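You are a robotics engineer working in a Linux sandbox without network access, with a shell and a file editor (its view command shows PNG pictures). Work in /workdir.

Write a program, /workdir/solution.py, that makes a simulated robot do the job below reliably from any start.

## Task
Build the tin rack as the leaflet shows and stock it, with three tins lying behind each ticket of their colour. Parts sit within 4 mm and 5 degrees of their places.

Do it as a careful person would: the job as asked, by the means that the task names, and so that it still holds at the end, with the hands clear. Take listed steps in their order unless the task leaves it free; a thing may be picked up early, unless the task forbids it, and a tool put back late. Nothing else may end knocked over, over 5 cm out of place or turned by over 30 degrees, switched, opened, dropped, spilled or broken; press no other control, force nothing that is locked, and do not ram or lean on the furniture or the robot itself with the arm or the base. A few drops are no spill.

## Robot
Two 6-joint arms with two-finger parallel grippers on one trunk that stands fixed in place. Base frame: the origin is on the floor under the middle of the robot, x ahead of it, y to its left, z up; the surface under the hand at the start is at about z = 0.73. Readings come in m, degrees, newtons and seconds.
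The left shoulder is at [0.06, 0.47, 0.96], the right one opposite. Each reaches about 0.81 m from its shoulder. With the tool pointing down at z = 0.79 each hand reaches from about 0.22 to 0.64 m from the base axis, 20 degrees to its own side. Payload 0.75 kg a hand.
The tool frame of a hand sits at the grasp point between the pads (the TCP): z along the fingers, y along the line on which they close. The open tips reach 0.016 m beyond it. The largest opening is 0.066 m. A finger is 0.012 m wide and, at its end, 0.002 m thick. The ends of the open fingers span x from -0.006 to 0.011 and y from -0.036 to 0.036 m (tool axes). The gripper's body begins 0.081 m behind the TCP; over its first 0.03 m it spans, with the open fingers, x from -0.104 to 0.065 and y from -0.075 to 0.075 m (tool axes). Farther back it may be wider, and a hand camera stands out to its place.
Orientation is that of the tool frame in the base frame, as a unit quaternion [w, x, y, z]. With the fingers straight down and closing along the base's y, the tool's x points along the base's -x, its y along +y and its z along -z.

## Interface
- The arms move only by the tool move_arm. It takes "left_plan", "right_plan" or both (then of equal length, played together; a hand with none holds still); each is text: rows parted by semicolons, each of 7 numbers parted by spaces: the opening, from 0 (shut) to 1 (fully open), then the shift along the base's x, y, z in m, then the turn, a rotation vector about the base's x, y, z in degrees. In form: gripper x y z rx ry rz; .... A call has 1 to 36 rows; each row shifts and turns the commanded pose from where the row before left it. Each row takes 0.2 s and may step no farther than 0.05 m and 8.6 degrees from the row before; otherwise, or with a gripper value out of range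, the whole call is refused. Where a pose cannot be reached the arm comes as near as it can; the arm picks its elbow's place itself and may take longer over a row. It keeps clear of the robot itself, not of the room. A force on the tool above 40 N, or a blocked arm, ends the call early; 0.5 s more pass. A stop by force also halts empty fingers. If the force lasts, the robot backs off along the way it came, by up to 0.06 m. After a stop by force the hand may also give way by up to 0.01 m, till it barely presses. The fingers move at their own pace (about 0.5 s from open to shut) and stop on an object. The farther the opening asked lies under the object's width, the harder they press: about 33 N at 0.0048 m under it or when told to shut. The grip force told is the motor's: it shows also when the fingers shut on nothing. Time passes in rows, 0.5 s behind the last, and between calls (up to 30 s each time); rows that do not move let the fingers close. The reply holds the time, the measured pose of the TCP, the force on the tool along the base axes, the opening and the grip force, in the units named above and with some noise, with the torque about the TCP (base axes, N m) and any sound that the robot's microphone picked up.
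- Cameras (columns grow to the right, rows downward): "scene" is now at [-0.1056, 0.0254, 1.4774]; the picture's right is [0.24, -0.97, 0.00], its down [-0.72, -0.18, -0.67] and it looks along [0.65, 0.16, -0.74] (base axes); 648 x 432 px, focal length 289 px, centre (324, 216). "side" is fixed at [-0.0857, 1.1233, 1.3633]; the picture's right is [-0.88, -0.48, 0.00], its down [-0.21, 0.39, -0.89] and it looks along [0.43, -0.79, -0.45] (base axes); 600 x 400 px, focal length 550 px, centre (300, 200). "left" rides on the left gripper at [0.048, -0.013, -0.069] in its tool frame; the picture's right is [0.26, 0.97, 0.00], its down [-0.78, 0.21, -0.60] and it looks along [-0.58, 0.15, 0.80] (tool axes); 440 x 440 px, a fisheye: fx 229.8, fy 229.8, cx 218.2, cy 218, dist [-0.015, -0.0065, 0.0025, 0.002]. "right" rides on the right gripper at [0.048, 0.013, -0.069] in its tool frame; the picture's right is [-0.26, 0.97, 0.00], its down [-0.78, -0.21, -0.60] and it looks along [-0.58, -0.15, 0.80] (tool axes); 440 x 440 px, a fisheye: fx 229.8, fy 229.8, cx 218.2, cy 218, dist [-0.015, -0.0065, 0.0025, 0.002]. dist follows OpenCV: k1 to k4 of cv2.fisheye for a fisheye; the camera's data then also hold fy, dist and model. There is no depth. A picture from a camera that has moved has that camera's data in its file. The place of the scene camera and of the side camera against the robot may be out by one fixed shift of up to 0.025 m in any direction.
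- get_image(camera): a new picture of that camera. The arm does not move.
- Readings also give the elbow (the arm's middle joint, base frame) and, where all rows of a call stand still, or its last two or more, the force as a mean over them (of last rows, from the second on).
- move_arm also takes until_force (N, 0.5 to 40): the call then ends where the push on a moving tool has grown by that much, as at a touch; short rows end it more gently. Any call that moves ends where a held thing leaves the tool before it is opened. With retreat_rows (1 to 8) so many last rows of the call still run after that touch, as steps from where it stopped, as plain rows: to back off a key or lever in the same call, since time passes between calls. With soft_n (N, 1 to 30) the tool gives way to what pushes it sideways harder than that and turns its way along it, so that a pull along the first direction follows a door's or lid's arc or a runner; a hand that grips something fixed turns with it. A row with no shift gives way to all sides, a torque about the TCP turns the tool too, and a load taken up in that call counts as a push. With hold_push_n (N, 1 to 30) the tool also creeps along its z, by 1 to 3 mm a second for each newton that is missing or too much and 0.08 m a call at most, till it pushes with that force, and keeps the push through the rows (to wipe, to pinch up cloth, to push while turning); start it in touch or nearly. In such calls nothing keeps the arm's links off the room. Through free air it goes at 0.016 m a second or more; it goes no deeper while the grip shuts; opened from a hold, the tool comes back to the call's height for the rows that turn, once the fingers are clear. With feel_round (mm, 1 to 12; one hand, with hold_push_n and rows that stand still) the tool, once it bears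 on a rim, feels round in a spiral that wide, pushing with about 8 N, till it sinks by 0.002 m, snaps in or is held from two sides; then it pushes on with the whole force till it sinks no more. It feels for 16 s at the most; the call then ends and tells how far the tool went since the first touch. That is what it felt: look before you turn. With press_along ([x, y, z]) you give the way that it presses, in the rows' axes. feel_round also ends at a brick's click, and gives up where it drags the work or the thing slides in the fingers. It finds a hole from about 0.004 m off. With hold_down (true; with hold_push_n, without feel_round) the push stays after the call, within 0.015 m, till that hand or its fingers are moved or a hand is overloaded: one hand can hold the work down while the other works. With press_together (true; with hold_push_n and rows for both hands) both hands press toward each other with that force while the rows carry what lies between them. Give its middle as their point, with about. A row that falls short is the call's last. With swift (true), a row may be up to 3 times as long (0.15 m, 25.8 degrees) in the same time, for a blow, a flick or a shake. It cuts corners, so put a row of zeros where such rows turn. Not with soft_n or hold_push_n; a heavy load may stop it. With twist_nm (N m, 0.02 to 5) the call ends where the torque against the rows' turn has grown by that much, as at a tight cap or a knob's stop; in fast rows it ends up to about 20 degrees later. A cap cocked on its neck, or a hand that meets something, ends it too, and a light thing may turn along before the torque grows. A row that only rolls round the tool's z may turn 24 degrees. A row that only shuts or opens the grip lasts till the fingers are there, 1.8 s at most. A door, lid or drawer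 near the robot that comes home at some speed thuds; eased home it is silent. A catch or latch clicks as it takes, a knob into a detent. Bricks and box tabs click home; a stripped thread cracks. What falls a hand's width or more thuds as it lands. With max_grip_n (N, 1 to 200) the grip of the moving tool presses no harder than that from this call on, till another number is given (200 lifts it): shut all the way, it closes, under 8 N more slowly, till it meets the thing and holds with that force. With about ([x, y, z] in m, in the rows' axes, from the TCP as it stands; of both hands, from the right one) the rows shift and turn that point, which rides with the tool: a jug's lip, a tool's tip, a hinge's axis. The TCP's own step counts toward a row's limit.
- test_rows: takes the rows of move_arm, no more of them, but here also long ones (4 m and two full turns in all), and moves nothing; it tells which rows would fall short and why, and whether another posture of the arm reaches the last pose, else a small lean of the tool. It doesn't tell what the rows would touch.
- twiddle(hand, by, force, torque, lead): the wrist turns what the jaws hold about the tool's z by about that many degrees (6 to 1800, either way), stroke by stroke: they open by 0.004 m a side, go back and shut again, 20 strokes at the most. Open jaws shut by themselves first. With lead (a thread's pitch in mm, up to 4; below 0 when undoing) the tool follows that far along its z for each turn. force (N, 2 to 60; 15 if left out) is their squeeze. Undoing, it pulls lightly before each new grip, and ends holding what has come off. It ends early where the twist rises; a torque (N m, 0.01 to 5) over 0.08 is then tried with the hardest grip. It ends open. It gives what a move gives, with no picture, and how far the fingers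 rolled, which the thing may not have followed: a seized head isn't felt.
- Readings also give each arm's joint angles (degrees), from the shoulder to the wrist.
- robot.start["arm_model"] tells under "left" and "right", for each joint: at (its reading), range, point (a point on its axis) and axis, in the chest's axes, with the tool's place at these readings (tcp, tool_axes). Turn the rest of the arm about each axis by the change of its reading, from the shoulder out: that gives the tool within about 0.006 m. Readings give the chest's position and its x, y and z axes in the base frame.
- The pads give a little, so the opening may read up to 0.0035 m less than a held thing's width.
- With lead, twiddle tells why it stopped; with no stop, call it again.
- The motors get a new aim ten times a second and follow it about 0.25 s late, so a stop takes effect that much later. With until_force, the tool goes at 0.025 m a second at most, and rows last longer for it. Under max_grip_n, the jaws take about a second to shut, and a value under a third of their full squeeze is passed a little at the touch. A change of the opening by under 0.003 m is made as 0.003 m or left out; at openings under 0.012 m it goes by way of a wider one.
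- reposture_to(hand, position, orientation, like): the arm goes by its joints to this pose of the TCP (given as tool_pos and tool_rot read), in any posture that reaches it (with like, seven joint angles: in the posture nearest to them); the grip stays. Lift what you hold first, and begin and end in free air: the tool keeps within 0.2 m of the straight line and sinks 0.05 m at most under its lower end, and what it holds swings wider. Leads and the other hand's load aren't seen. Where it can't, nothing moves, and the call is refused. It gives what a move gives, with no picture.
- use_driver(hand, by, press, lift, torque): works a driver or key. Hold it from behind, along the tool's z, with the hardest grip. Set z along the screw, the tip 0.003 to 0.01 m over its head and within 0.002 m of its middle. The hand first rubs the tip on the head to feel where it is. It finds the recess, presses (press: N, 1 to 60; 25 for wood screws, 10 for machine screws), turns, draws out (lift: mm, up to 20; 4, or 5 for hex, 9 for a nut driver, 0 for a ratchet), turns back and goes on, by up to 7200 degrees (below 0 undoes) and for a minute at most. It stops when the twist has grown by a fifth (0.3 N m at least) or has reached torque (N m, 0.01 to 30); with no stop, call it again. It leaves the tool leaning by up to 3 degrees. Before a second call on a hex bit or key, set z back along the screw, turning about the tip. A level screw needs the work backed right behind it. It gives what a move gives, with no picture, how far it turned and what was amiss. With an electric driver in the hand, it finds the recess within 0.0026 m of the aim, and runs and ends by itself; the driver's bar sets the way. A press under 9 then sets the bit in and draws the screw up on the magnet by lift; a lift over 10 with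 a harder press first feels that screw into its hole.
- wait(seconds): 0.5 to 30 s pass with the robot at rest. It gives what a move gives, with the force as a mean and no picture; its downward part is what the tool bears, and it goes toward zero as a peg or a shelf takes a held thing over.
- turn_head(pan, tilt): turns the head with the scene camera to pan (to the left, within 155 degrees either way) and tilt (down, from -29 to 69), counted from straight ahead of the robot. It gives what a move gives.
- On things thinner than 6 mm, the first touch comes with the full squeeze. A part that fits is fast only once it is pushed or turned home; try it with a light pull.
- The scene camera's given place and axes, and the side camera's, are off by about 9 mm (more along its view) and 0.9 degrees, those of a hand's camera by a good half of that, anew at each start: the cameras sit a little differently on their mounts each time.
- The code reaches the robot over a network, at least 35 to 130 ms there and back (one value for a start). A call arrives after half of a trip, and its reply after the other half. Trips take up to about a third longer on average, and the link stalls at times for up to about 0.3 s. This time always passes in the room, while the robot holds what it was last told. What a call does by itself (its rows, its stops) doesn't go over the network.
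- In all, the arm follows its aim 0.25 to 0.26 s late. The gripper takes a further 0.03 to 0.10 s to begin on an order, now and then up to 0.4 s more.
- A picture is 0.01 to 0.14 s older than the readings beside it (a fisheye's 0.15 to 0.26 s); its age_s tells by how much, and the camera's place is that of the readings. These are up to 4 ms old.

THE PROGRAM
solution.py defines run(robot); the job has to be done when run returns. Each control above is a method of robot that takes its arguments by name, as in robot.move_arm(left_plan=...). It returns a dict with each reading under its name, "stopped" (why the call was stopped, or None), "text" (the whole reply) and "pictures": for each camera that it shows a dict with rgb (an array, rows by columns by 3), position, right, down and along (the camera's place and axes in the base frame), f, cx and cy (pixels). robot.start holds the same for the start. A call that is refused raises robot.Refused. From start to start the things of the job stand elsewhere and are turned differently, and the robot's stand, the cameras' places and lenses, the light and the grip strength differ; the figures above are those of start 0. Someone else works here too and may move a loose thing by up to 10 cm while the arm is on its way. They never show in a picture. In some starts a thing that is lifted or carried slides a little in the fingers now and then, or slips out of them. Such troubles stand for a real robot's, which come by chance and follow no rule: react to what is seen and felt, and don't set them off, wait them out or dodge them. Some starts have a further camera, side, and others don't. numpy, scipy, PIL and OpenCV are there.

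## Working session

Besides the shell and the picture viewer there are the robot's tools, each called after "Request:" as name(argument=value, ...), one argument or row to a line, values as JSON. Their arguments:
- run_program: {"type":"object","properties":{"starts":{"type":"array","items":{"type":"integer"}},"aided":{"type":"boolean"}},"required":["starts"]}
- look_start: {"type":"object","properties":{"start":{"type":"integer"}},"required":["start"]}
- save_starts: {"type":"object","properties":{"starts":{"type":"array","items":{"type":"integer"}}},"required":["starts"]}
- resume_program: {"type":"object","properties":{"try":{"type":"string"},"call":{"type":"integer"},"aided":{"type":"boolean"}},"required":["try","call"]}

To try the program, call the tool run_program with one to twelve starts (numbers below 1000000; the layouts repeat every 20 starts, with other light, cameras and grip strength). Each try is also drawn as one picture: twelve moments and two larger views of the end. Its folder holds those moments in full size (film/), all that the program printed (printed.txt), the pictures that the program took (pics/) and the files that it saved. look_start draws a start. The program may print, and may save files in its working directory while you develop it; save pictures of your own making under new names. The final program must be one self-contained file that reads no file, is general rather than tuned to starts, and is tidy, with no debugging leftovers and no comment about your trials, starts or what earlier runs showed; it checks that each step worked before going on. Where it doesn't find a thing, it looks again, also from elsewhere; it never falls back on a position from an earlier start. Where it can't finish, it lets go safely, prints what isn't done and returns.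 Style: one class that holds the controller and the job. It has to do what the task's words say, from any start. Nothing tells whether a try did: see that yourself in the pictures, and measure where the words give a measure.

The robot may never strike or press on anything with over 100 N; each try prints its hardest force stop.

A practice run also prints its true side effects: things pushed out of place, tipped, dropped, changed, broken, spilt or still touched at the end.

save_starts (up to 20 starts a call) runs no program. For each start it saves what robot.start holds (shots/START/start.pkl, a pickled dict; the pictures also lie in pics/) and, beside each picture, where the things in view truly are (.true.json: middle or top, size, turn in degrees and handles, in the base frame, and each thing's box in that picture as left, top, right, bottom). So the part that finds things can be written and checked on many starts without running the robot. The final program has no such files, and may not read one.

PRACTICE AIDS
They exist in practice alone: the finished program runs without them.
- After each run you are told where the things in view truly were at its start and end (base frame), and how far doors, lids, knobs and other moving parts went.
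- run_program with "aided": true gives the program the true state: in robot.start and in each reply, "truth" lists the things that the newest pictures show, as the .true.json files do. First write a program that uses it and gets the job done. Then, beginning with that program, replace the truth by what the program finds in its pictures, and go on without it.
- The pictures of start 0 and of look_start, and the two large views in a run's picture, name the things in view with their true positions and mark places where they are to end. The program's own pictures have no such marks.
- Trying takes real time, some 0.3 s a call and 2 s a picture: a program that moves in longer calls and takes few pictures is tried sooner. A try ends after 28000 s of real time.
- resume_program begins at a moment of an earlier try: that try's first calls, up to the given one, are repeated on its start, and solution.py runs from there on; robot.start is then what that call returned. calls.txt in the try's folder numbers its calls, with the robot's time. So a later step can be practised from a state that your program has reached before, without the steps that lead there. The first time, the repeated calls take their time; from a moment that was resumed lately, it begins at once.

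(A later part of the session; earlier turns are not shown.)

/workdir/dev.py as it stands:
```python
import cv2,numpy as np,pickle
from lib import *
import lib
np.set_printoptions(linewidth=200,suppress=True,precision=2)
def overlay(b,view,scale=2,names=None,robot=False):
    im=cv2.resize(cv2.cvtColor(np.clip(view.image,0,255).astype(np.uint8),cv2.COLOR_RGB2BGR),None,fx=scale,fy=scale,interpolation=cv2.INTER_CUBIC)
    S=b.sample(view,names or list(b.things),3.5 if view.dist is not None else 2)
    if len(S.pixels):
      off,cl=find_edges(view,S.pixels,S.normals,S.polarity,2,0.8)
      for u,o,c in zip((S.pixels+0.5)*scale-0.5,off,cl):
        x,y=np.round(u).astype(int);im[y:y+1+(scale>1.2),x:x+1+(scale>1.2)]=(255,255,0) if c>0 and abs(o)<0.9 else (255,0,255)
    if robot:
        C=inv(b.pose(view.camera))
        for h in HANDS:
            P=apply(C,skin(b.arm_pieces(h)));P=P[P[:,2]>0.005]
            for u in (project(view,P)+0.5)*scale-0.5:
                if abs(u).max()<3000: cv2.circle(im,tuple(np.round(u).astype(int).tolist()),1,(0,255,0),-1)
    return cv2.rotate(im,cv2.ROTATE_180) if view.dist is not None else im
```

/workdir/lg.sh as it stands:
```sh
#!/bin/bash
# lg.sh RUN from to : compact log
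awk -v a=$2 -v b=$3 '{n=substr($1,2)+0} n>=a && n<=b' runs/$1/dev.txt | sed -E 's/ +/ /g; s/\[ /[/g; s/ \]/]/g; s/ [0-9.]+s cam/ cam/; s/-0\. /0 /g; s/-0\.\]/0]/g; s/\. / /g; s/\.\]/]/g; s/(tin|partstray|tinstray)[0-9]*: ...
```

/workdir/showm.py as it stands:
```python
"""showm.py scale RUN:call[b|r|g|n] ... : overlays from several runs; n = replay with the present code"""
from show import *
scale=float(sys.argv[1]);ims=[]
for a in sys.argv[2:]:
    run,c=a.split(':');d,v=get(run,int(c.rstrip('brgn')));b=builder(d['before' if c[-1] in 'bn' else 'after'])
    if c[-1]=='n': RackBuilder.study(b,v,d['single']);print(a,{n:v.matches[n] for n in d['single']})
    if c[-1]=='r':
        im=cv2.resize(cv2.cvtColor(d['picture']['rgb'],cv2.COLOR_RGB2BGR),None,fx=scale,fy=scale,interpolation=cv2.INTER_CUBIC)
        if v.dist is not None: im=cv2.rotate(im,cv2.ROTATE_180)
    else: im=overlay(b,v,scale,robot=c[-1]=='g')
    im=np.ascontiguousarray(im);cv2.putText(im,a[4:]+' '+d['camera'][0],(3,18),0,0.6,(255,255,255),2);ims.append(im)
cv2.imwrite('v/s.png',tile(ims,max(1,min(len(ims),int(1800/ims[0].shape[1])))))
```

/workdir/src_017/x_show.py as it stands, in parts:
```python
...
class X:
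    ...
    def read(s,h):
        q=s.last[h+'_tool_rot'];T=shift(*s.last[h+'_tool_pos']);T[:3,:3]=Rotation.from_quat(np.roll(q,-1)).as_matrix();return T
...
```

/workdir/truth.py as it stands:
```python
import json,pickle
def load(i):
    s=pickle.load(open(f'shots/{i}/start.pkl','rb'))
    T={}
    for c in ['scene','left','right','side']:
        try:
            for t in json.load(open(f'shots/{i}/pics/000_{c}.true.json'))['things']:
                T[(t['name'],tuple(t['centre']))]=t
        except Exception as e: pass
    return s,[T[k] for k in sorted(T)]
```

Request:
run_program(
  starts=[300,301,302,303,304,305,306,307,308,309,310,311],
)

```text
start 300: the program ran to its end; ended at 1035 s after 511 calls; force stops 0; side effects: none; picture: runs/018_start300/film.png
truly, at the start (base frame, m): tin rack base middle [0.511, 0.097, 0.738], turned -92.0 degrees; ramp middle [0.36, 0.417, 0.763], turned 180.0 degrees; tomato ticket middle [0.438, 0.277, 0.752], turned 0.0 degrees; small tomato puree tin middle [0.437, -0.211, 0.761], turned -92.0 degrees; small tomato puree tin middle [0.356, -0.118, 0.761], turned -92.0 degrees; small tomato puree tin middle [0.518, -0.304, 0.761], turned -92.0 degrees; ramp middle [0.438, 0.417, 0.763], turned 180.0 degrees; peas ticket middle [0.516, 0.277, 0.752], turned 0.0 degrees; small garden pea tin middle [0.35, -0.298, 0.761], turned -92.0 degrees; small garden pea tin middle [0.524, -0.124, 0.761], turned -92.0 degrees; small garden pea tin middle [0.44, -0.121, 0.761], turned -92.0 degrees; ramp middle [0.516, 0.417, 0.763], turned 180.0 degrees; milk ticket middle [0.36, 0.277, 0.752], turned 0.0 degrees; small milk tin middle [0.521, -0.214, 0.761], turned -92.0 degrees; small milk tin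 middle [0.434, -0.301, 0.761], turned -92.0 degrees; small milk tin middle [0.353, -0.208, 0.761], turned -92.0 degrees
truly, at the end (base frame, m): tin rack base middle [0.511, 0.097, 0.738], turned -92.0 degrees; ramp middle [0.516, 0.178, 0.763], turned -92.0 degrees; tomato ticket middle [0.414, 0.182, 0.796], turned -92.0 degrees; small tomato puree tin middle [0.501, 0.179, 0.793], turned -92.0 degrees; small tomato puree tin middle [0.448, 0.182, 0.784], turned -92.0 degrees; small tomato puree tin middle [0.554, 0.178, 0.803], turned -92.0 degrees; ramp middle [0.509, 0.017, 0.763], turned -92.0 degrees; peas ticket middle [0.412, 0.101, 0.796], turned -92.0 degrees; small garden pea tin middle [0.444, 0.101, 0.784], turned -92.0 degrees; small garden pea tin middle [0.55, 0.095, 0.803], turned -92.0 degrees; small garden pea tin middle [0.497, 0.098, 0.793], turned -92.0 degrees; ramp middle [0.513, 0.098, 0.763], turned -92.0 degrees; milk ticket middle [0.408, 0.021, 0.796], turned -92.0 degrees; small milk tin middle [0.494, 0.018, 0.793], turned -92.0 degrees; small milk tin middle [0.441, 0.02, 0.784], turned -92.0 degrees; small milk tin middle [0.547, 0.015, 0.803], turned -92.0 degrees
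all done
cpu 130 pics 181 slip tin 15@365 search tin 15@370

start 301: the program ran to its end; ended at 836 s after 430 calls; force stops 0; side effects: none; picture: runs/018_start301/film.png
truly, at the start (base frame, m): tin rack base middle [0.437, 0.041, 0.738], turned -86.0 degrees; ramp middle [0.31, 0.367, 0.763], turned 180.0 degrees; tomato ticket middle [0.388, 0.227, 0.752], turned 0.0 degrees; small tomato puree tin middle [0.386, -0.292, 0.761], turned -92.0 degrees; small tomato puree tin middle [0.306, -0.199, 0.761], turned -92.0 degrees; small tomato puree tin middle [0.467, -0.385, 0.761], turned -92.0 degrees; ramp middle [0.388, 0.367, 0.763], turned 180.0 degrees; peas ticket middle [0.466, 0.227, 0.752], turned 0.0 degrees; small garden pea tin middle [0.299, -0.379, 0.761], turned -92.0 degrees; small garden pea tin middle [0.474, -0.205, 0.761], turned -92.0 degrees; small garden pea tin middle [0.39, -0.202, 0.761], turned -92.0 degrees; ramp middle [0.466, 0.367, 0.763], turned 180.0 degrees; milk ticket middle [0.31, 0.227, 0.752], turned 0.0 degrees; small milk tin middle [0.47, -0.295, 0.761], turned -92.0 degrees; small milk tin middle [0.383, -0.382, 0.761], turned -92.0 degrees; small milk tin middle [0.302, -0.289, 0.761], turned -92.0 degrees
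truly, at the end (base frame, m): tin rack base middle [0.436, 0.042, 0.738], turned -87.0 degrees; ramp middle [0.433, 0.124, 0.763], turned -87.0 degrees; tomato ticket middle [0.332, 0.118, 0.796], turned -87.0 degrees; small tomato puree tin middle [0.418, 0.121, 0.793], turned -87.0 degrees; small tomato puree tin middle [0.471, 0.125, 0.803], turned -88.0 degrees; small tomato puree tin middle [0.365, 0.116, 0.784], turned -87.0 degrees; ramp middle [0.443, -0.038, 0.763], turned -87.0 degrees; peas ticket middle [0.337, 0.037, 0.796], turned -87.0 degrees; small garden pea tin middle [0.476, 0.043, 0.803], turned -87.0 degrees; small garden pea tin middle [0.423, 0.041, 0.793], turned -87.0 degrees; small garden pea tin middle [0.37, 0.037, 0.784], turned -87.0 degrees; ramp middle [0.438, 0.042, 0.763], turned -87.0 degrees; milk ticket middle [0.343, -0.044, 0.796], turned -87.0 degrees; small milk tin middle [0.481, -0.037, 0.803], turned -87.0 degrees; small milk tin middle [0.428, -0.039, 0.793], turned -87.0 degrees; small milk tin middle [0.375, -0.042, 0.784], turned -87.0 degrees
all done
cpu 105 pics 157

start 302: the program ran to its end; ended at 1088 s after 551 calls; force stops 0; side effects: none; picture: runs/018_start302/film.png
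truly, at the start (base frame, m): tin rack base middle [0.544, 0.149, 0.738], turned -90.0 degrees; ramp middle [0.36, 0.467, 0.763], turned 180.0 degrees; tomato ticket middle [0.438, 0.327, 0.752], turned 0.0 degrees; small tomato puree tin middle [0.438, -0.16, 0.761], turned -92.0 degrees; small tomato puree tin middle [0.358, -0.067, 0.761], turned -92.0 degrees; small tomato puree tin middle [0.519, -0.254, 0.761], turned -92.0 degrees; ramp middle [0.438, 0.467, 0.763], turned 180.0 degrees; peas ticket middle [0.516, 0.327, 0.752], turned 0.0 degrees; small garden pea tin middle [0.351, -0.247, 0.761], turned -92.0 degrees; small garden pea tin middle [0.526, -0.074, 0.761], turned -92.0 degrees; small garden pea tin middle [0.442, -0.071, 0.761], turned -92.0 degrees; ramp middle [0.516, 0.467, 0.763], turned 180.0 degrees; milk ticket middle [0.36, 0.327, 0.752], turned 0.0 degrees; small milk tin middle [0.522, -0.164, 0.761], turned -92.0 degrees; small milk tin middle [0.435, -0.25, 0.761], turned -92.0 degrees; small milk tin middle [0.354, -0.157, 0.761], turned -92.0 degrees
truly, at the end (base frame, m): tin rack base middle [0.509, 0.151, 0.738], turned -86.0 degrees; ramp middle [0.506, 0.232, 0.763], turned -87.0 degrees; tomato ticket middle [0.405, 0.227, 0.796], turned -86.0 degrees; small tomato puree tin middle [0.491, 0.231, 0.793], turned -87.0 degrees; small tomato puree tin middle [0.438, 0.228, 0.784], turned -87.0 degrees; small tomato puree tin middle [0.543, 0.236, 0.803], turned -87.0 degrees; ramp middle [0.511, 0.152, 0.763], turned -86.0 degrees; peas ticket middle [0.41, 0.146, 0.796], turned -86.0 degrees; small garden pea tin middle [0.495, 0.15, 0.793], turned -86.0 degrees; small garden pea tin middle [0.548, 0.154, 0.803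], turned -86.0 degrees; small garden pea tin middle [0.442, 0.15, 0.784], turned -86.0 degrees; ramp middle [0.516, 0.071, 0.763], turned -86.0 degrees; milk ticket middle [0.415, 0.064, 0.796], turned -86.0 degrees; small milk tin middle [0.553, 0.074, 0.803], turned -87.0 degrees; small milk tin middle [0.501, 0.07, 0.793], turned -87.0 degrees; small milk tin middle [0.448, 0.066, 0.784], turned -87.0 degrees
all done
cpu 121 pics 194 slide base@39 slide parts tray@113 slide parts tray@144

start 303: the program ran to its end; ended at 867 s after 457 calls; force stops 0; side effects: none; picture: runs/018_start303/film.png
truly, at the start (base frame, m): tin rack base middle [0.482, 0.048, 0.738], turned -92.0 degrees; ramp middle [0.31, 0.367, 0.763], turned 180.0 degrees; tomato ticket middle [0.388, 0.227, 0.752], turned 0.0 degrees; small tomato puree tin middle [0.385, -0.261, 0.761], turned -90.0 degrees; small tomato puree tin middle [0.302, -0.171, 0.761], turned -90.0 degrees; small tomato puree tin middle [0.468, -0.352, 0.761], turned -90.0 degrees; ramp middle [0.388, 0.367, 0.763], turned 180.0 degrees; peas ticket middle [0.466, 0.227, 0.752], turned 0.0 degrees; small garden pea tin middle [0.3, -0.351, 0.761], turned -90.0 degrees; small garden pea tin middle [0.47, -0.172, 0.761], turned -90.0 degrees; small garden pea tin middle [0.386, -0.171, 0.761], turned -90.0 degrees; ramp middle [0.466, 0.367, 0.763], turned 180.0 degrees; milk ticket middle [0.31, 0.227, 0.752], turned 0.0 degrees; small milk tin middle [0.469, -0.262, 0.761], turned -90.0 degrees; small milk tin middle [0.384, -0.351, 0.761], turned -90.0 degrees; small milk tin middle [0.301, -0.261, 0.761], turned -90.0 degrees
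truly, at the end (base frame, m): tin rack base middle [0.483, 0.048, 0.738], turned -92.0 degrees; ramp middle [0.482, -0.033, 0.763], turned -92.0 degrees; tomato ticket middle [0.385, 0.133, 0.796], turned -92.0 degrees; small tomato puree tin middle [0.472, 0.13, 0.793], turned -92.0 degrees; small tomato puree tin middle [0.419, 0.133, 0.784], turned -92.0 degrees; small tomato puree tin middle [0.525, 0.128, 0.803], turned -92.0 degrees; ramp middle [0.488, 0.129, 0.763], turned -92.0 degrees; peas ticket middle [0.382, 0.052, 0.796], turned -92.0 degrees; small garden pea tin middle [0.469, 0.046, 0.793], turned -92.0 degrees; small garden pea tin middle [0.523, 0.046, 0.803], turned -92.0 degrees; small garden pea tin middle [0.416, 0.05, 0.784], turned -92.0 degrees; ramp middle [0.485, 0.048, 0.763], turned -92.0 degrees; milk ticket middle [0.38, -0.029, 0.796], turned -92.0 degrees; small milk tin middle [0.467, -0.033, 0.793], turned -92.0 degrees; small milk tin middle [0.414, -0.031, 0.784], turned -92.0 degrees; small milk tin middle [0.519, -0.036, 0.803], turned -92.0 degrees
all done
cpu 113 pics 164

start 304: the program ran to its end; ended at 1061 s after 507 calls; force stops 0; side effects: none; picture: runs/018_start304/film.png
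truly, at the start (base frame, m): tin rack base middle [0.501, 0.048, 0.738], turned -92.0 degrees; ramp middle [0.36, 0.367, 0.763], turned 180.0 degrees; tomato ticket middle [0.438, 0.227, 0.752], turned 0.0 degrees; small tomato puree tin middle [0.426, -0.253, 0.761], turned -91.0 degrees; small tomato puree tin middle [0.343, -0.162, 0.761], turned -91.0 degrees; small tomato puree tin middle [0.509, -0.344, 0.761], turned -91.0 degrees; ramp middle [0.438, 0.367, 0.763], turned 180.0 degrees; peas ticket middle [0.516, 0.227, 0.752], turned 0.0 degrees; small garden pea tin middle [0.341, -0.342, 0.761], turned -91.0 degrees; small garden pea tin middle [0.511, -0.164, 0.761], turned -91.0 degrees; small garden pea tin middle [0.427, -0.163, 0.761], turned -91.0 degrees; ramp middle [0.516, 0.367, 0.763], turned 180.0 degrees; milk ticket middle [0.36, 0.227, 0.752], turned 0.0 degrees; small milk tin middle [0.51, -0.254, 0.761], turned -91.0 degrees; small milk tin middle [0.425, -0.343, 0.761], turned -91.0 degrees; small milk tin middle [0.342, -0.252, 0.761], turned -91.0 degrees
truly, at the end (base frame, m): tin rack base middle [0.501, 0.049, 0.738], turned -92.0 degrees; ramp middle [0.5, -0.032, 0.763], turned -92.0 degrees; tomato ticket middle [0.405, 0.134, 0.796], turned -92.0 degrees; small tomato puree tin middle [0.49, 0.129, 0.793], turned -92.0 degrees; small tomato puree tin middle [0.438, 0.132, 0.784], turned -92.0 degrees; small tomato puree tin middle [0.543, 0.128, 0.803], turned -92.0 degrees; ramp middle [0.506, 0.13, 0.763], turned -92.0 degrees; peas ticket middle [0.401, 0.054, 0.796], turned -92.0 degrees; small garden pea tin middle [0.487, 0.048, 0.793], turned -92.0 degrees; small garden pea tin middle [0.54, 0.046, 0.803],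 turned -92.0 degrees; small garden pea tin middle [0.434, 0.049, 0.784], turned -92.0 degrees; ramp middle [0.503, 0.049, 0.763], turned -92.0 degrees; milk ticket middle [0.399, -0.028, 0.796], turned -92.0 degrees; small milk tin middle [0.484, -0.031, 0.793], turned -92.0 degrees; small milk tin middle [0.431, -0.029, 0.784], turned -92.0 degrees; small milk tin middle [0.537, -0.032, 0.803], turned -92.0 degrees
all done
cpu 207 pics 181 search ramp 4@75

start 305: the program ran to its end; ended at 957 s after 462 calls; force stops 0; side effects: none; picture: runs/018_start305/film.png
truly, at the start (base frame, m): tin rack base middle [0.452, 0.027, 0.738], turned -96.0 degrees; ramp middle [0.31, 0.367, 0.763], turned 180.0 degrees; tomato ticket middle [0.388, 0.227, 0.752], turned 0.0 degrees; small tomato puree tin middle [0.387, -0.289, 0.761], turned -93.0 degrees; small tomato puree tin middle [0.308, -0.195, 0.761], turned -93.0 degrees; small tomato puree tin middle [0.467, -0.383, 0.761], turned -93.0 degrees; ramp middle [0.388, 0.367, 0.763], turned 180.0 degrees; peas ticket middle [0.466, 0.227, 0.752], turned 0.0 degrees; small garden pea tin middle [0.299, -0.375, 0.761], turned -93.0 degrees; small garden pea tin middle [0.475, -0.203, 0.761], turned -93.0 degrees; small garden pea tin middle [0.392, -0.199, 0.761], turned -93.0 degrees; ramp middle [0.466, 0.367, 0.763], turned 180.0 degrees; milk ticket middle [0.31, 0.227, 0.752], turned 0.0 degrees; small milk tin middle [0.471, -0.293, 0.761], turned -93.0 degrees; small milk tin middle [0.383, -0.379, 0.761], turned -93.0 degrees; small milk tin middle [0.303, -0.285, 0.761], turned -93.0 degrees
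truly, at the end (base frame, m): tin rack base middle [0.453, 0.027, 0.738], turned -96.0 degrees; ramp middle [0.447, -0.054, 0.763], turned -96.0 degrees; tomato ticket middle [0.362, 0.118, 0.796], turned -96.0 degrees; small tomato puree tin middle [0.447, 0.106, 0.793], turned -96.0 degrees; small tomato puree tin middle [0.5, 0.104, 0.803], turned -96.0 degrees; small tomato puree tin middle [0.394, 0.113, 0.784], turned -96.0 degrees; ramp middle [0.463, 0.108, 0.763], turned -96.0 degrees; peas ticket middle [0.354, 0.036, 0.796], turned 84.0 degrees; small garden pea tin middle [0.492, 0.02, 0.803], turned -96.0 degrees; small garden pea tin middle [0.439, 0.028, 0.793], turned -96.0 degrees; small garden pea tin middle [0.386, 0.033, 0.784], turned -96.0 degrees; ramp middle [0.455, 0.027, 0.763], turned -96.0 degrees; milk ticket middle [0.346, -0.044, 0.796], turned -96.0 degrees; small milk tin middle [0.431, -0.052, 0.793], turned -96.0 degrees; small milk tin middle [0.378, -0.047, 0.784], turned -96.0 degrees; small milk tin middle [0.484, -0.059, 0.803], turned -96.0 degrees
all done
cpu 178 pics 169 search ticket 7@207 slip tin 15@272 search tin 15@277 search tins tray@426 search tin 13@432

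start 306: the program ran to its end; ended at 955 s after 475 calls; force stops 0; side effects: none; picture: runs/018_start306/film.png
truly, at the start (base frame, m): tin rack base middle [0.466, -0.054, 0.738], turned -92.0 degrees; ramp middle [0.31, 0.267, 0.763], turned 180.0 degrees; tomato ticket middle [0.388, 0.127, 0.752], turned 0.0 degrees; small tomato puree tin middle [0.39, -0.367, 0.761], turned -91.0 degrees; small tomato puree tin middle [0.308, -0.276, 0.761], turned -91.0 degrees; small tomato puree tin middle [0.472, -0.459, 0.761], turned -91.0 degrees; ramp middle [0.388, 0.267, 0.763], turned 180.0 degrees; peas ticket middle [0.466, 0.127, 0.752], turned 0.0 degrees; small garden pea tin middle [0.304, -0.455, 0.761], turned -91.0 degrees; small garden pea tin middle [0.476, -0.279, 0.761], turned -91.0 degrees; small garden pea tin middle [0.392, -0.277, 0.761], turned -91.0 degrees; ramp middle [0.466, 0.267, 0.763], turned 180.0 degrees; milk ticket middle [0.31, 0.127, 0.752], turned 0.0 degrees; small milk tin middle [0.474, -0.369, 0.761], turned -91.0 degrees; small milk tin middle [0.388, -0.457, 0.761], turned -91.0 degrees; small milk tin middle [0.306, -0.366, 0.761], turned -91.0 degrees
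truly, at the end (base frame, m): tin rack base middle [0.465, -0.054, 0.738], turned -92.0 degrees; ramp middle [0.467, -0.054, 0.763], turned -92.0 degrees; tomato ticket middle [0.368, 0.031, 0.796], turned -91.0 degrees; small tomato puree tin middle [0.402, 0.028, 0.784], turned -92.0 degrees; small tomato puree tin middle [0.508, 0.023, 0.803], turned -92.0 degrees; small tomato puree tin middle [0.455, 0.026, 0.793], turned -92.0 degrees; ramp middle [0.466, -0.135, 0.763], turned -92.0 degrees; peas ticket middle [0.366, -0.052, 0.796], turned -92.0 degrees; small garden pea tin middle [0.505, -0.057, 0.803], turned -92.0 degrees; small garden pea tin middle [0.452, -0.054, 0.793], turned -92.0 degrees; small garden pea tin middle [0.399, -0.053, 0.784], turned -92.0 degrees; ramp middle [0.47, 0.027, 0.763], turned -92.0 degrees; milk ticket middle [0.365, -0.132, 0.796], turned -92.0 degrees; small milk tin middle [0.45, -0.134, 0.793], turned -92.0 degrees; small milk tin middle [0.397, -0.133, 0.784], turned -92.0 degrees; small milk tin middle [0.503, -0.136, 0.803], turned -92.0 degrees
all done
cpu 151 pics 174 slip tin 16@283 search tin 16@293

start 307: the program ran to its end; ended at 1108 s after 552 calls; force stops 0; side effects: none; picture: runs/018_start307/film.png
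truly, at the start (base frame, m): tin rack base middle [0.56, -0.002, 0.738], turned -91.0 degrees; ramp middle [0.41, 0.317, 0.763], turned 180.0 degrees; tomato ticket middle [0.488, 0.177, 0.752], turned 0.0 degrees; small tomato puree tin middle [0.49, -0.312, 0.761], turned -91.0 degrees; small tomato puree tin middle [0.407, -0.22, 0.761], turned -91.0 degrees; small tomato puree tin middle [0.572, -0.403, 0.761], turned -91.0 degrees; ramp middle [0.488, 0.317, 0.763], turned 180.0 degrees; peas ticket middle [0.566, 0.177, 0.752], turned 0.0 degrees; small garden pea tin middle [0.404, -0.4, 0.761], turned -91.0 degrees; small garden pea tin middle [0.575, -0.223, 0.761], turned -91.0 degrees; small garden pea tin middle [0.491, -0.222, 0.761], turned -91.0 degrees; ramp middle [0.566, 0.317, 0.763], turned 180.0 degrees; milk ticket middle [0.41, 0.177, 0.752], turned 0.0 degrees; small milk tin middle [0.574, -0.313, 0.761], turned -91.0 degrees; small milk tin middle [0.488, -0.402, 0.761], turned -91.0 degrees; small milk tin middle [0.406, -0.31, 0.761], turned -91.0 degrees
truly, at the end (base frame, m): tin rack base middle [0.532, 0.0, 0.738], turned -97.0 degrees; ramp middle [0.525, -0.081, 0.763], turned -97.0 degrees; tomato ticket middle [0.443, 0.093, 0.796], turned -97.0 degrees; small tomato puree tin middle [0.529, 0.082, 0.793], turned -97.0 degrees; small tomato puree tin middle [0.477, 0.091, 0.784], turned -97.0 degrees; small tomato puree tin middle [0.582, 0.079, 0.803], turned -97.0 degrees; ramp middle [0.534, 0.0, 0.763], turned -97.0 degrees; peas ticket middle [0.434, 0.012, 0.796], turned -97.0 degrees; small garden pea tin middle [0.466, 0.007, 0.784], turned -97.0 degrees; small garden pea tin middle [0.571, -0.006, 0.803], turned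 -97.0 degrees; small garden pea tin middle [0.519, 0.0, 0.793], turned -97.0 degrees; ramp middle [0.544, 0.08, 0.763], turned -97.0 degrees; milk ticket middle [0.425, -0.068, 0.796], turned -97.0 degrees; small milk tin middle [0.562, -0.085, 0.803], turned -97.0 degrees; small milk tin middle [0.509, -0.079, 0.793], turned -97.0 degrees; small milk tin middle [0.457, -0.071, 0.784], turned -97.0 degrees
all done
cpu 119 pics 194 slide base@39 slide parts tray@140 slide parts tray@172 slide tins tray@183 slide tins tray@216

start 308: the program ran to its end; ended at 936 s after 479 calls; force stops 0; side effects: none; picture: runs/018_start308/film.png
truly, at the start (base frame, m): tin rack base middle [0.489, 0.031, 0.738], turned -89.0 degrees; ramp middle [0.31, 0.367, 0.763], turned 180.0 degrees; tomato ticket middle [0.388, 0.227, 0.752], turned 0.0 degrees; small tomato puree tin middle [0.388, -0.271, 0.761], turned -88.0 degrees; small tomato puree tin middle [0.3, -0.184, 0.761], turned -88.0 degrees; small tomato puree tin middle [0.475, -0.357, 0.761], turned -88.0 degrees; ramp middle [0.388, 0.367, 0.763], turned 180.0 degrees; peas ticket middle [0.466, 0.227, 0.752], turned 0.0 degrees; small garden pea tin middle [0.308, -0.364, 0.761], turned -88.0 degrees; small garden pea tin middle [0.468, -0.177, 0.761], turned -88.0 degrees; small garden pea tin middle [0.384, -0.181, 0.761], turned -88.0 degrees; ramp middle [0.466, 0.367, 0.763], turned 180.0 degrees; milk ticket middle [0.31, 0.227, 0.752], turned 0.0 degrees; small milk tin middle [0.472, -0.267, 0.761], turned -88.0 degrees; small milk tin middle [0.391, -0.361, 0.761], turned -88.0 degrees; small milk tin middle [0.304, -0.274, 0.761], turned -88.0 degrees
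truly, at the end (base frame, m): tin rack base middle [0.49, 0.031, 0.738], turned -89.0 degrees; ramp middle [0.49, 0.112, 0.763], turned -89.0 degrees; tomato ticket middle [0.389, 0.111, 0.796], turned -89.0 degrees; small tomato puree tin middle [0.475, 0.111, 0.793], turned -89.0 degrees; small tomato puree tin middle [0.422, 0.112, 0.784], turned -89.0 degrees; small tomato puree tin middle [0.528, 0.114, 0.803], turned -89.0 degrees; ramp middle [0.494, -0.049, 0.763], turned -89.0 degrees; peas ticket middle [0.39, 0.03, 0.796], turned -89.0 degrees; small garden pea tin middle [0.529, 0.031, 0.803], turned -89.0 degrees; small garden pea tin middle [0.476, 0.028, 0.793], turned -89.0 degrees; small garden pea tin middle [0.423, 0.029, 0.784], turned -89.0 degrees; ramp middle [0.491, 0.032, 0.763], turned -89.0 degrees; milk ticket middle [0.392, -0.051, 0.796], turned -89.0 degrees; small milk tin middle [0.531, -0.049, 0.803], turned -89.0 degrees; small milk tin middle [0.478, -0.051, 0.793], turned -89.0 degrees; small milk tin middle [0.425, -0.051, 0.784], turned -89.0 degrees
all done
cpu 122 pics 172 slip tin 17@376 search tin 17@381

start 309: the program ran to its end; ended at 1088 s after 517 calls; force stops 0; side effects: none; picture: runs/018_start309/film.png
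truly, at the start (base frame, m): tin rack base middle [0.524, 0.09, 0.738], turned -90.0 degrees; ramp middle [0.36, 0.417, 0.763], turned 180.0 degrees; tomato ticket middle [0.438, 0.277, 0.752], turned 0.0 degrees; small tomato puree tin middle [0.429, -0.213, 0.761], turned -94.0 degrees; small tomato puree tin middle [0.35, -0.118, 0.761], turned -94.0 degrees; small tomato puree tin middle [0.507, -0.308, 0.761], turned -94.0 degrees; ramp middle [0.438, 0.417, 0.763], turned 180.0 degrees; peas ticket middle [0.516, 0.277, 0.752], turned 0.0 degrees; small garden pea tin middle [0.339, -0.298, 0.761], turned -94.0 degrees; small garden pea tin middle [0.518, -0.129, 0.761], turned -94.0 degrees; small garden pea tin middle [0.434, -0.124, 0.761], turned -94.0 degrees; ramp middle [0.516, 0.417, 0.763], turned 180.0 degrees; milk ticket middle [0.36, 0.277, 0.752], turned 0.0 degrees; small milk tin middle [0.512, -0.219, 0.761], turned -94.0 degrees; small milk tin middle [0.423, -0.303, 0.761], turned -94.0 degrees; small milk tin middle [0.345, -0.208, 0.761], turned -94.0 degrees
truly, at the end (base frame, m): tin rack base middle [0.525, 0.09, 0.738], turned -90.0 degrees; ramp middle [0.527, 0.009, 0.763], turned -90.0 degrees; tomato ticket middle [0.425, 0.171, 0.796], turned -90.0 degrees; small tomato puree tin middle [0.511, 0.172, 0.793], turned -90.0 degrees; small tomato puree tin middle [0.458, 0.171, 0.784], turned -90.0 degrees; small tomato puree tin middle [0.564, 0.171, 0.803], turned -90.0 degrees; ramp middle [0.527, 0.171, 0.763], turned -90.0 degrees; peas ticket middle [0.425, 0.091, 0.796], turned -90.0 degrees; small garden pea tin middle [0.458, 0.089, 0.784], turned -90.0 degrees; small garden pea tin middle [0.564, 0.09, 0.803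], turned -90.0 degrees; small garden pea tin middle [0.511, 0.089, 0.793], turned -90.0 degrees; ramp middle [0.527, 0.09, 0.763], turned -90.0 degrees; milk ticket middle [0.425, 0.01, 0.796], turned -90.0 degrees; small milk tin middle [0.511, 0.009, 0.793], turned -90.0 degrees; small milk tin middle [0.458, 0.008, 0.784], turned -90.0 degrees; small milk tin middle [0.564, 0.007, 0.803], turned -90.0 degrees
all done
cpu 226 pics 189 search header 21@187

start 310: the program ran to its end; ended at 905 s after 435 calls; force stops 0; side effects: none; picture: runs/018_start310/film.png
truly, at the start (base frame, m): tin rack base middle [0.448, 0.032, 0.738], turned -96.0 degrees; ramp middle [0.31, 0.367, 0.763], turned 180.0 degrees; tomato ticket middle [0.388, 0.227, 0.752], turned 0.0 degrees; small tomato puree tin middle [0.377, -0.277, 0.761], turned -90.0 degrees; small tomato puree tin middle [0.293, -0.187, 0.761], turned -90.0 degrees; small tomato puree tin middle [0.461, -0.367, 0.761], turned -90.0 degrees; ramp middle [0.388, 0.367, 0.763], turned 180.0 degrees; peas ticket middle [0.466, 0.227, 0.752], turned 0.0 degrees; small garden pea tin middle [0.293, -0.367, 0.761], turned -90.0 degrees; small garden pea tin middle [0.461, -0.187, 0.761], turned -90.0 degrees; small garden pea tin middle [0.377, -0.187, 0.761], turned -90.0 degrees; ramp middle [0.466, 0.367, 0.763], turned 180.0 degrees; milk ticket middle [0.31, 0.227, 0.752], turned 0.0 degrees; small milk tin middle [0.461, -0.277, 0.761], turned -90.0 degrees; small milk tin middle [0.377, -0.367, 0.761], turned -90.0 degrees; small milk tin middle [0.293, -0.277, 0.761], turned -90.0 degrees
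truly, at the end (base frame, m): tin rack base middle [0.446, 0.034, 0.738], turned -96.0 degrees; ramp middle [0.44, -0.046, 0.763], turned -96.0 degrees; tomato ticket middle [0.356, 0.126, 0.796], turned -96.0 degrees; small tomato puree tin middle [0.441, 0.114, 0.793], turned -96.0 degrees; small tomato puree tin middle [0.494, 0.113, 0.803], turned -96.0 degrees; small tomato puree tin middle [0.388, 0.12, 0.784], turned -96.0 degrees; ramp middle [0.457, 0.115, 0.763], turned -96.0 degrees; peas ticket middle [0.348, 0.045, 0.796], turned -96.0 degrees; small garden pea tin middle [0.486, 0.03, 0.803], turned -96.0 degrees; small garden pea tin middle [0.433, 0.035, 0.793], turned -96.0 degrees; small garden pea tin middle [0.38, 0.041, 0.784], turned -96.0 degrees; ramp middle [0.449, 0.034, 0.763], turned -96.0 degrees; milk ticket middle [0.339, -0.036, 0.796], turned -96.0 degrees; small milk tin middle [0.425, -0.046, 0.793], turned -96.0 degrees; small milk tin middle [0.372, -0.04, 0.784], turned -96.0 degrees; small milk tin middle [0.477, -0.051, 0.803], turned -96.0 degrees
all done
cpu 209 pics 159 search divider 10@27

start 311: the program ran to its end; ended at 1116 s after 539 calls; force stops 0; side effects: none; picture: runs/018_start311/film.png
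truly, at the start (base frame, m): tin rack base middle [0.512, 0.143, 0.738], turned -90.0 degrees; ramp middle [0.36, 0.467, 0.763], turned 180.0 degrees; tomato ticket middle [0.438, 0.327, 0.752], turned 0.0 degrees; small tomato puree tin middle [0.427, -0.172, 0.761], turned -92.0 degrees; small tomato puree tin middle [0.347, -0.079, 0.761], turned -92.0 degrees; small tomato puree tin middle [0.508, -0.265, 0.761], turned -92.0 degrees; ramp middle [0.438, 0.467, 0.763], turned 180.0 degrees; peas ticket middle [0.516, 0.327, 0.752], turned 0.0 degrees; small garden pea tin middle [0.34, -0.259, 0.761], turned -92.0 degrees; small garden pea tin middle [0.514, -0.085, 0.761], turned -92.0 degrees; small garden pea tin middle [0.431, -0.082, 0.761], turned -92.0 degrees; ramp middle [0.516, 0.467, 0.763], turned 180.0 degrees; milk ticket middle [0.36, 0.327, 0.752], turned 0.0 degrees; small milk tin middle [0.511, -0.175, 0.761], turned -92.0 degrees; small milk tin middle [0.424, -0.262, 0.761], turned -92.0 degrees; small milk tin middle [0.343, -0.169, 0.761], turned -92.0 degrees
truly, at the end (base frame, m): tin rack base middle [0.512, 0.143, 0.738], turned -90.0 degrees; ramp middle [0.514, 0.144, 0.763], turned -90.0 degrees; tomato ticket middle [0.412, 0.225, 0.796], turned -90.0 degrees; small tomato puree tin middle [0.498, 0.225, 0.793], turned -90.0 degrees; small tomato puree tin middle [0.445, 0.224, 0.784], turned -90.0 degrees; small tomato puree tin middle [0.551, 0.226, 0.803], turned -90.0 degrees; ramp middle [0.513, 0.225, 0.763], turned -90.0 degrees; peas ticket middle [0.412, 0.143, 0.796], turned -90.0 degrees; small garden pea tin middle [0.498, 0.143, 0.793], turned -90.0 degrees; small garden pea tin middle [0.551, 0.144, 0.803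], turned -90.0 degrees; small garden pea tin middle [0.445, 0.145, 0.784], turned -90.0 degrees; ramp middle [0.514, 0.063, 0.763], turned -90.0 degrees; milk ticket middle [0.412, 0.063, 0.796], turned -90.0 degrees; small milk tin middle [0.551, 0.064, 0.803], turned -90.0 degrees; small milk tin middle [0.445, 0.061, 0.784], turned -90.0 degrees; small milk tin middle [0.498, 0.063, 0.793], turned -90.0 degrees
all done
cpu 232 pics 192 search ramp 4@71 slip tin 14@385 search tin 14@390
```

```bash
cd /workdir; ./lg.sh 018_start305 195 232 230; ./lg.sh 018_start305 415 440 230; grep -n "MARK check" runs/018_start305/dev.txt; grep " look " runs/018_start305/dev.txt | tail -4 | cut -c1-60
```

```text
[195 380] l touch [341 -46 825] err [1 0.3 -1.2] [-0.1 -0.2 -0.2] F [-4.3 6.6 3.3] gap 0.7 off [-0.6 2.9 5.9][0.6 0.3 -0.2]
[196 382] l touch [341 -49 819] err [1.6 -2.9 7] [-0.6 -0.3 0] F [-0.4 2.8 9] gap 0.7 off [0.2 -0.4 0.1][0.1 0.2 0]
[197 384] l touch [342 -49 820] err [0.3 -0.4 1] [0 0 0] F [1.8 -2.5 1] gap 0.7 
[199 386] l move [342 -44 874] err [0.4 0.1 -0.4] [0.1 -0.1 -0.2] F [-0.7 0.2 -4.4] gap 10.8 
[200 386] look right cam [0.2 0.1 0.1][0 0 0] base:145/0.90 ticket5:13/0.92 ticket 5[0.2 -0.4 0.5][-0.1 -0.2 0] base[0.6 0.1 0][0 0 0] off [-0.2 -0.6 0.6][-0.1 0.2 0]
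[201 386] look left cam [0.5 -0.2 0][0 0 0] base:86/0.71 ticket5:20/0.85 ticket 5[0 0.6 -0.3][0 0 0] off [0.4 -0.6 0.3][0 0.2 0]
[201 386] DONE ticket 5 [0 0 0][0 0 0] 31s
[201 386] MARK bring ticket 7 to y=0
[201 386] TAKE left ticket 7 u0.0 y0.0 z30.0 p0.0 roll 0
[202 392] l move [463 222 831] err [-0.4 1.4 2.1] [-0.1 -0.2 0.1] F [1.1 -0.3 3] gap 17.7 
[203 392] look left cam [-0.1 0 -0.3][-0.3 0 0.1] base:42/0.88 ticket7:21/0.52 
[203 392] MISSED gap 17.7 force 0 
[203 392] MARK search ticket 7
[204 394] l move [431 254 919] err [1.9 -0.7 0.4] [-0.2 0.2 0.2] F [6.3 -4.2 -2] gap 65.5 
[205 394] look left cam [0.3 0.5 0.2][-0.1 0 0] base:114/0.95 
[205 394] best fit 4/1 1/0 -1/0 -2/0 [461.3 222.2 732.7][2.4 2.1 177.2]
[206 405] l move [413 223 857] err [0 0.2 0.8] [-0.1 0.1 -0.2] F [1.2 -0.5 3.5] gap 65.5 
[207 405] look left cam [-0.1 0 -0.1][-0.1 0.1 0.1] base:32/1.00 
[207 405] best fit 17/2 -3/0 -8/0 -12/0 [461.3 223 732.9][0.8 0.9 179.3]
[207 405] FOUND ticket 7 moved [0.6 1.6 -1.1][0.9 0.9 179.7] at [461.3 223.2 732.8][0.8 0.8 179.2]
[207 405] TAKE left ticket 7 u0.0 y0.0 z30.0 p-0.0f roll 0
[208 417] l move [463 224 826] err [-2.4 0.1 -1.7] [0.1 0.2 -0.1] F [-8.5 4.6 1.3] gap 17.7 
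[209 417] look left cam [-0.2 0.4 -0.3][-0.2 0 0] base:40/0.85 ticket7:17/0.94 ticket 7[0.7 0.2 0.1][0.1 -0.1 0] 
[210 419] l move [464 224 773] err [0.2 0.9 -0.4] [0.1 0 0] F [0.2 -1.2 2.2] gap 17.7 
[211 420] shut 0.7
[211 420] took gap 0.7 force 33 u-0.3 y-0.0 z29.6 p-0.0f
[212 421] l touch [464 224 807] err [-0.5 -0.1 -0.7] [0.2 0.5 0] F [-0.1 -0.1 -4.5] gap 0.7 
[213 421] look left cam [0 0 0.3][-0.1 -0.1 0.1] base:38/0.82 ticket7:24/0.88 ticket 7[-0.1 0.1 0.3][0.1 0.1 0] 
[213 421] PLACE left ticket 7 u-0.2 y-0.0 z29.3 p0.1f
[214 428] l move [350 37 859] err [-0.7 0.7 -2.3] [0.3 0.2 0.2] F [-3 5.3 0.9] gap 0.7 off [-0.9 0.9 41.7][0.2 0.4 0.1]
[215 428] look left cam [0.7 0.2 -0.3][0.2 0.1 -0.1] base:78/0.73 ticket7:24/0.79 ticket 7[-0.1 0 0][0 0.1 0] off [-0.4 1.6 41.5][0.5 0.6 0.1]
[216 430] r move [197 21 914] err [-0.8 -0.4 -0.2] [0 0.4 0.2] F [1.7 -8.1 1.4] gap 65.8 
[217 432] l move [350 37 841] err [-0.3 0.6 0.3] [-0.4 -0.1 0] F [1 -1.3 3] gap 0.7 off [-0.2 0.3 24.3][-0.4 -0.2 0]
[218 432] look right cam [0.3 0 -0.4][-0.1 0 0] base:161/0.84 ticket7:20/0.85 ticket 7[-0.4 0 -0.1][0 0.3 0] off [-0.3 0.7 24.2][-0.1 -0.2 0]
[219 432] look left cam [0.3 -0.2 0.1][0 -0.1 0] base:70/0.81 ticket7:24/0.88 ticket 7[0 0.1 -0.4][0.1 -0.2 0] off [0.2 0.5 23.9][-0.3 -0.4 0]
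[220 434] l touch [350 38 825] err [1.3 -1.1 0.3] [-0.3 -0.3 0] F [-0.9 1.1 2.2] gap 0.7 off [-0.7 1.6 7.4][0.4 0.3 0.1]
[221 436] l touch [351 36 817] err [1.9 -2.8 6.4] [-0.7 -0.5 0.1] F [1.5 -2.5 10.8] gap 0.7 off [0.1 -0.2 -0.5][0 0 0.1]
[222 437] l touch [351 36 818] err [-0.2 0 1.2] [0.1 0.2 0.1] F [-4.8 6.7 0] gap 0.7 
[224 441] l move [350 37 871] err [-1.3 0.8 -1.3] [-0.1 0.3 0] F [0.2 -0.5 -4.3] gap 10.8 
[225 441] look right cam [0.1 0 -0.1][0 0 0] base:161/0.81 ticket7:14/0.86 ticket 7[0.1 0.2 0.4][0 0.2 0] off [0.3 -0.3 -0.1][0.2 0.1 0.1]
[226 441] look left cam [0 -0.6 0.4][0 -0.1 0] base:92/0.72 ticket7:13/0.62 ticket 7[0.2 -1.6 0.8][0.5 0.1 0.1] off [-1.3 -0.4 0.7][0.3 -0.4 0.1]
[226 441] DONE ticket 7 [0 0 0][0 0 0] 55s
[226 441] MARK bring ticket 6 to y=81
[226 441] TAKE left ticket 6 u0.0 y0.0 z30.0 p0.0 roll 0
[227 447] l move [386 223 829] err [-0.4 -2.4 -0.1] [0.1 0.1 -0.2] F [1.1 -1.9 3.1] gap 17.7 
[228 447] look left cam [0.4 0 0.7][0 0.1 0.1] base:53/0.72 ticket6:20/1.00 
[229 449] l move [388 224 773] err [1 -0.7 -1] [-0.1 0 -0.3] F [0.8 -1.1 2.8] gap 17.7 
[230 450] shut 0.7
[230 450] took gap 0.7 force 32 u1.3 y0.0 z28.6 p0.2
[231 452] l touch [388 224 807] err [-0.2 0 -0.5] [0.2 0.4 0] F [-0.6 0.5 -3.9] gap 0.7 
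[232 452] look left cam [0.1 0.2 -0.4][-0.1 0 0] base:46/0.76 ticket6:26/1.00 ticket 6[-0.2 -0.1 0.3][-0.1 0.2 0] 
[232 452] PLACE left ticket 6 u1.4 y0.0 z28.3 p0.3
[415 832] look right cam [0.4 0 -0.6][0 0 -0.1] tin 14[0.6 0 0.3][0 -0.3 0] off [1.2 1.1 51.1][0.5 -0.2 0]
[416 835] r touch [504 9 854] err [0.1 -0.9 1.1] [0.1 0.1 -0.2] F [-3.7 -4.4 0.5] gap 53.1 off [-1.1 -2.6 34.2][-0.6 0.5 -0.2]
[417 837] r touch [506 10 822] err [0.5 -1 2.8] [0 0 -0.3] F [-1.5 -0.9 1] gap 53.1 off [0.6 -0.9 2.9][0 0 -0.3]
[418 838] r touch [505 10 821] err [-1.1 -0.5 -1.5] [-0.2 0.4 -0.1] F [-3.1 -3.1 -2.2] gap 53.1 
[420 841] r move [496 5 874] err [-0.6 -0.2 -1] [0.1 0.1 0.1] F [11.7 11.8 -1.7] gap 63.0 
[421 841] look left cam [0.2 0 0][0 0 0] base:39/0.85 tin 14[2.2 -0.4 0.7][0 0.5 0.3] off [-20.4 -2.2 -10.9][0.4 20 0.4]
[422 841] look right cam [0.4 -0.3 0.1][0 -0.1 -0.1] divider9:78/0.10 tin 14[0.5 0 -0.1][0 -0.4 -0.3] off [-20.4 -2.7 -11][0.1 20 0.1]
[422 841] DONE tin 14 [-0.4 -2.7 0.6][0.1 0 0.1] 43s
[422 841] MARK search tins tray
[423 848] r move [386 -330 946] err [0.9 1.2 0.2] [0.2 -0.1 -0.3] F [6.4 4.3 -0.4] gap 66.0 
[424 848] look right cam [0 -0.1 0][-0.1 0 0] base:39/0.77 
[424 848] best fit 19/1 7/1 -2/0 -17/0 [433.4 -296.2 730][-0.1 0 -3.1]
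[425 858] r move [408 -400 905] err [-0.9 -0.5 -0.3] [-0.1 0.2 -0.1] F [0.3 -1 3.6] gap 66.0 
[426 858] look right cam [0 0.1 -0.1][0 0 0] 
[426 858] best fit 17/2 -3/1 -39/0 -58/0 [433.8 -294 729.7][-0.3 -0.1 -3.2]
[426 858] FOUND tins tray moved [-0.2 2.1 -0.8][-0.2 0 -0.2] at [431.9 -293.5 729.3][-0.2 0 -3.1]
[426 858] MARK bring tin 13 to y=-81
[426 858] TAKE right tin 13 u0.0 y0.0 z-2.0 p-0.0f roll 0
[427 870] r move [300 -282 824] err [1.7 0.3 0.6] [-0.1 -0.1 0] F [1.1 -0.4 3.2] gap 66.0 
[428 870] look right cam [0.1 -0.2 0.3][0 0 -0.1] base:72/0.83 tin 13[-67.4 0.1 0][0 0 0.1] 
[428 870] MISSED gap 66.0 force 0 
[428 870] MARK search tin 13
[429 874] r move [280 -259 919] err [0.3 -0.6 0.2] [0.1 -0.1 -0.1] F [5 4.4 -0.5] gap 66.0 
[430 874] look right cam [0.4 0.4 -0.8][0.1 0 0] base:53/0.72 
[430 874] best fit 45/1 -2/0 -3/0 -4/0 [301.5 -218.3 761][5.3 -5 -92.9]
[431 884] r move [316 -267 867] err [1 -0.5 -0.2] [0 0 -0.2] F [-0.9 1.3 2.2] gap 66.0 
[432 884] look right cam [-0.3 -0.4 0.2][0 -0.1 -0.1] base:75/0.81 
[432 884] best fit 80/2 -6/0 -8/0 -20/0 [301.5 -219.8 761.7][3 -3.8 -93.1]
[432 884] FOUND tin 13 moved [-0.1 -1.3 1.4][-0.4 -4.4 0.1] at [301.6 -219.6 761.5][3 -3.9 -93.1]
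[432 884] TAKE right tin 13 u0.0 y0.0 z-2.0 p-0.0f roll 0
[433 897] r move [302 -218 825] err [0.5 -1.3 0.2] [-0.1 0.1 -0.1] F [-2.7 -5.1 1.2] gap 66.0 
[434 897] look right cam [-0.1 -0.2 0.6][-0.2 0.2 -0.1] base:78/0.65 tin13:159/0.84 tin 13[-0.4 0.1 0.1][0.2 0.1 0] 
[435 900] r move [302 -215 770] err [0.4 1.1 0.4] [0 -0.1 -0.1] F [-0.4 0.9 3.6] gap 66.0 
[436 901] shut 53.1
[436 901] took gap 53.1 force 33 u-1.3 y0.0 z-1.7 p-0.0f
[437 903] r touch [303 -216 800] err [0.3 -0.7 -0.3] [-0.3 0.1 -0.1] F [1.3 0.3 -6.6] gap 53.1 
[438 903] look right cam [0 -0.1 0.3][-0.1 0 0] base:45/0.60 tin 13[-0.4 0 -0.5][0 0.1 0.1] 
[438 903] PLACE right tin 13 u-0.8 y0.1 z-1.2 p0.1f
[439 908] r move [497 -62 893] err [-0.5 -1.5 1.3] [0.2 -0.1 -0.2] F [-9.3 -10.7 -2.2] gap 53.1 off [-0.1 -1.1 77][0.3 -0.1 0]
[440 908] look right cam [0.2 -0.3 -0.7][-0.1 -0.1 0.1] base:26/0.96 tin 13[0.1 0 0][0 -0.1 0] off [0.1 -1.5 76.4][0.1 -0.2 0.1]
549:[451 926] MARK check
[454 935] look left 0.2s cam [ 0.8 -0.4  0.2][0.1 0.1 0.1] b
[456 939] look left 0.4s cam [ 0.1 -0.1  0.3][-0.1 -0.1  0. 
[459 948] look right 0.3s cam [ 0.3 -0.3  0.3][-0.   0.1 -0.
[461 951] look right 0.4s cam [ 0.4 -0.1 -0.4][-0.1 -0.   0.
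```

```bash
cd /workdir; cat > e.py <<'E'
import pickle,cv2,numpy as np
ims=[]
for run,c in (('018_start305',226),('018_start305',225),('018_start305',456),('018_start305',461),('018_start310',None)):
    if c is None: continue
    d=pickle.load(open(f'runs/{run}/look_{c}.pkl','rb'))
    im=cv2.rotate(cv2.cvtColor(d['picture']['rgb'],cv2.COLOR_RGB2BGR),cv2.ROTATE_180)
    ims.append(cv2.resize(im[60:380,60:380],None,fx=2.4,fy=2.4,interpolation=cv2.INTER_CUBIC))
cv2.imwrite('v/s.png',np.vstack([np.hstack(ims[:2]),np.hstack(ims[2:])]))
E
export OMP_NUM_THREADS=1; PYTHONPATH=. python -c "
from show import *
exec(open('e.py').read())"
```

```text
Traceback (most recent call last):
  File "<string>", line 2, in <module>
    from show import *
  File "/workdir/show.py", line 3, in <module>
    from dev import *
  File "/workdir/dev.py", line 1, in <module>
    import cv2,numpy as np,pickle
ModuleNotFoundError: No module named 'cv2'
```

View /workdir/v/s.png

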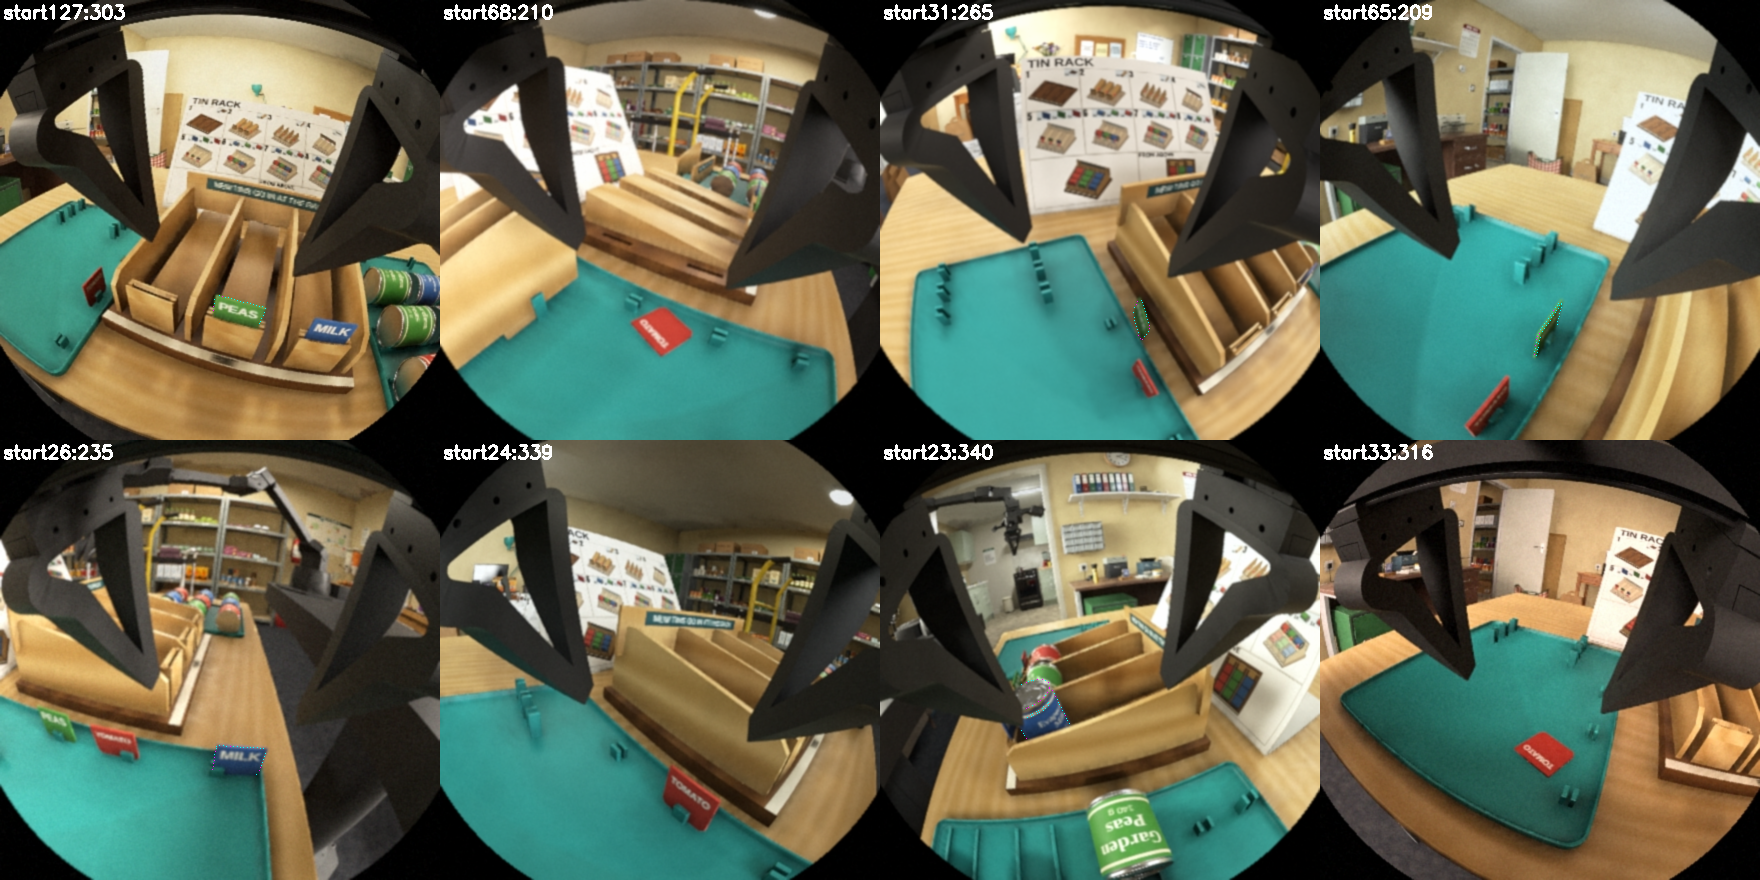

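```bash
cd /workdir; export OMP_NUM_THREADS=1; python showm.py 2 018_start305:225r 018_start305:456r
```

```text
(no output)
```

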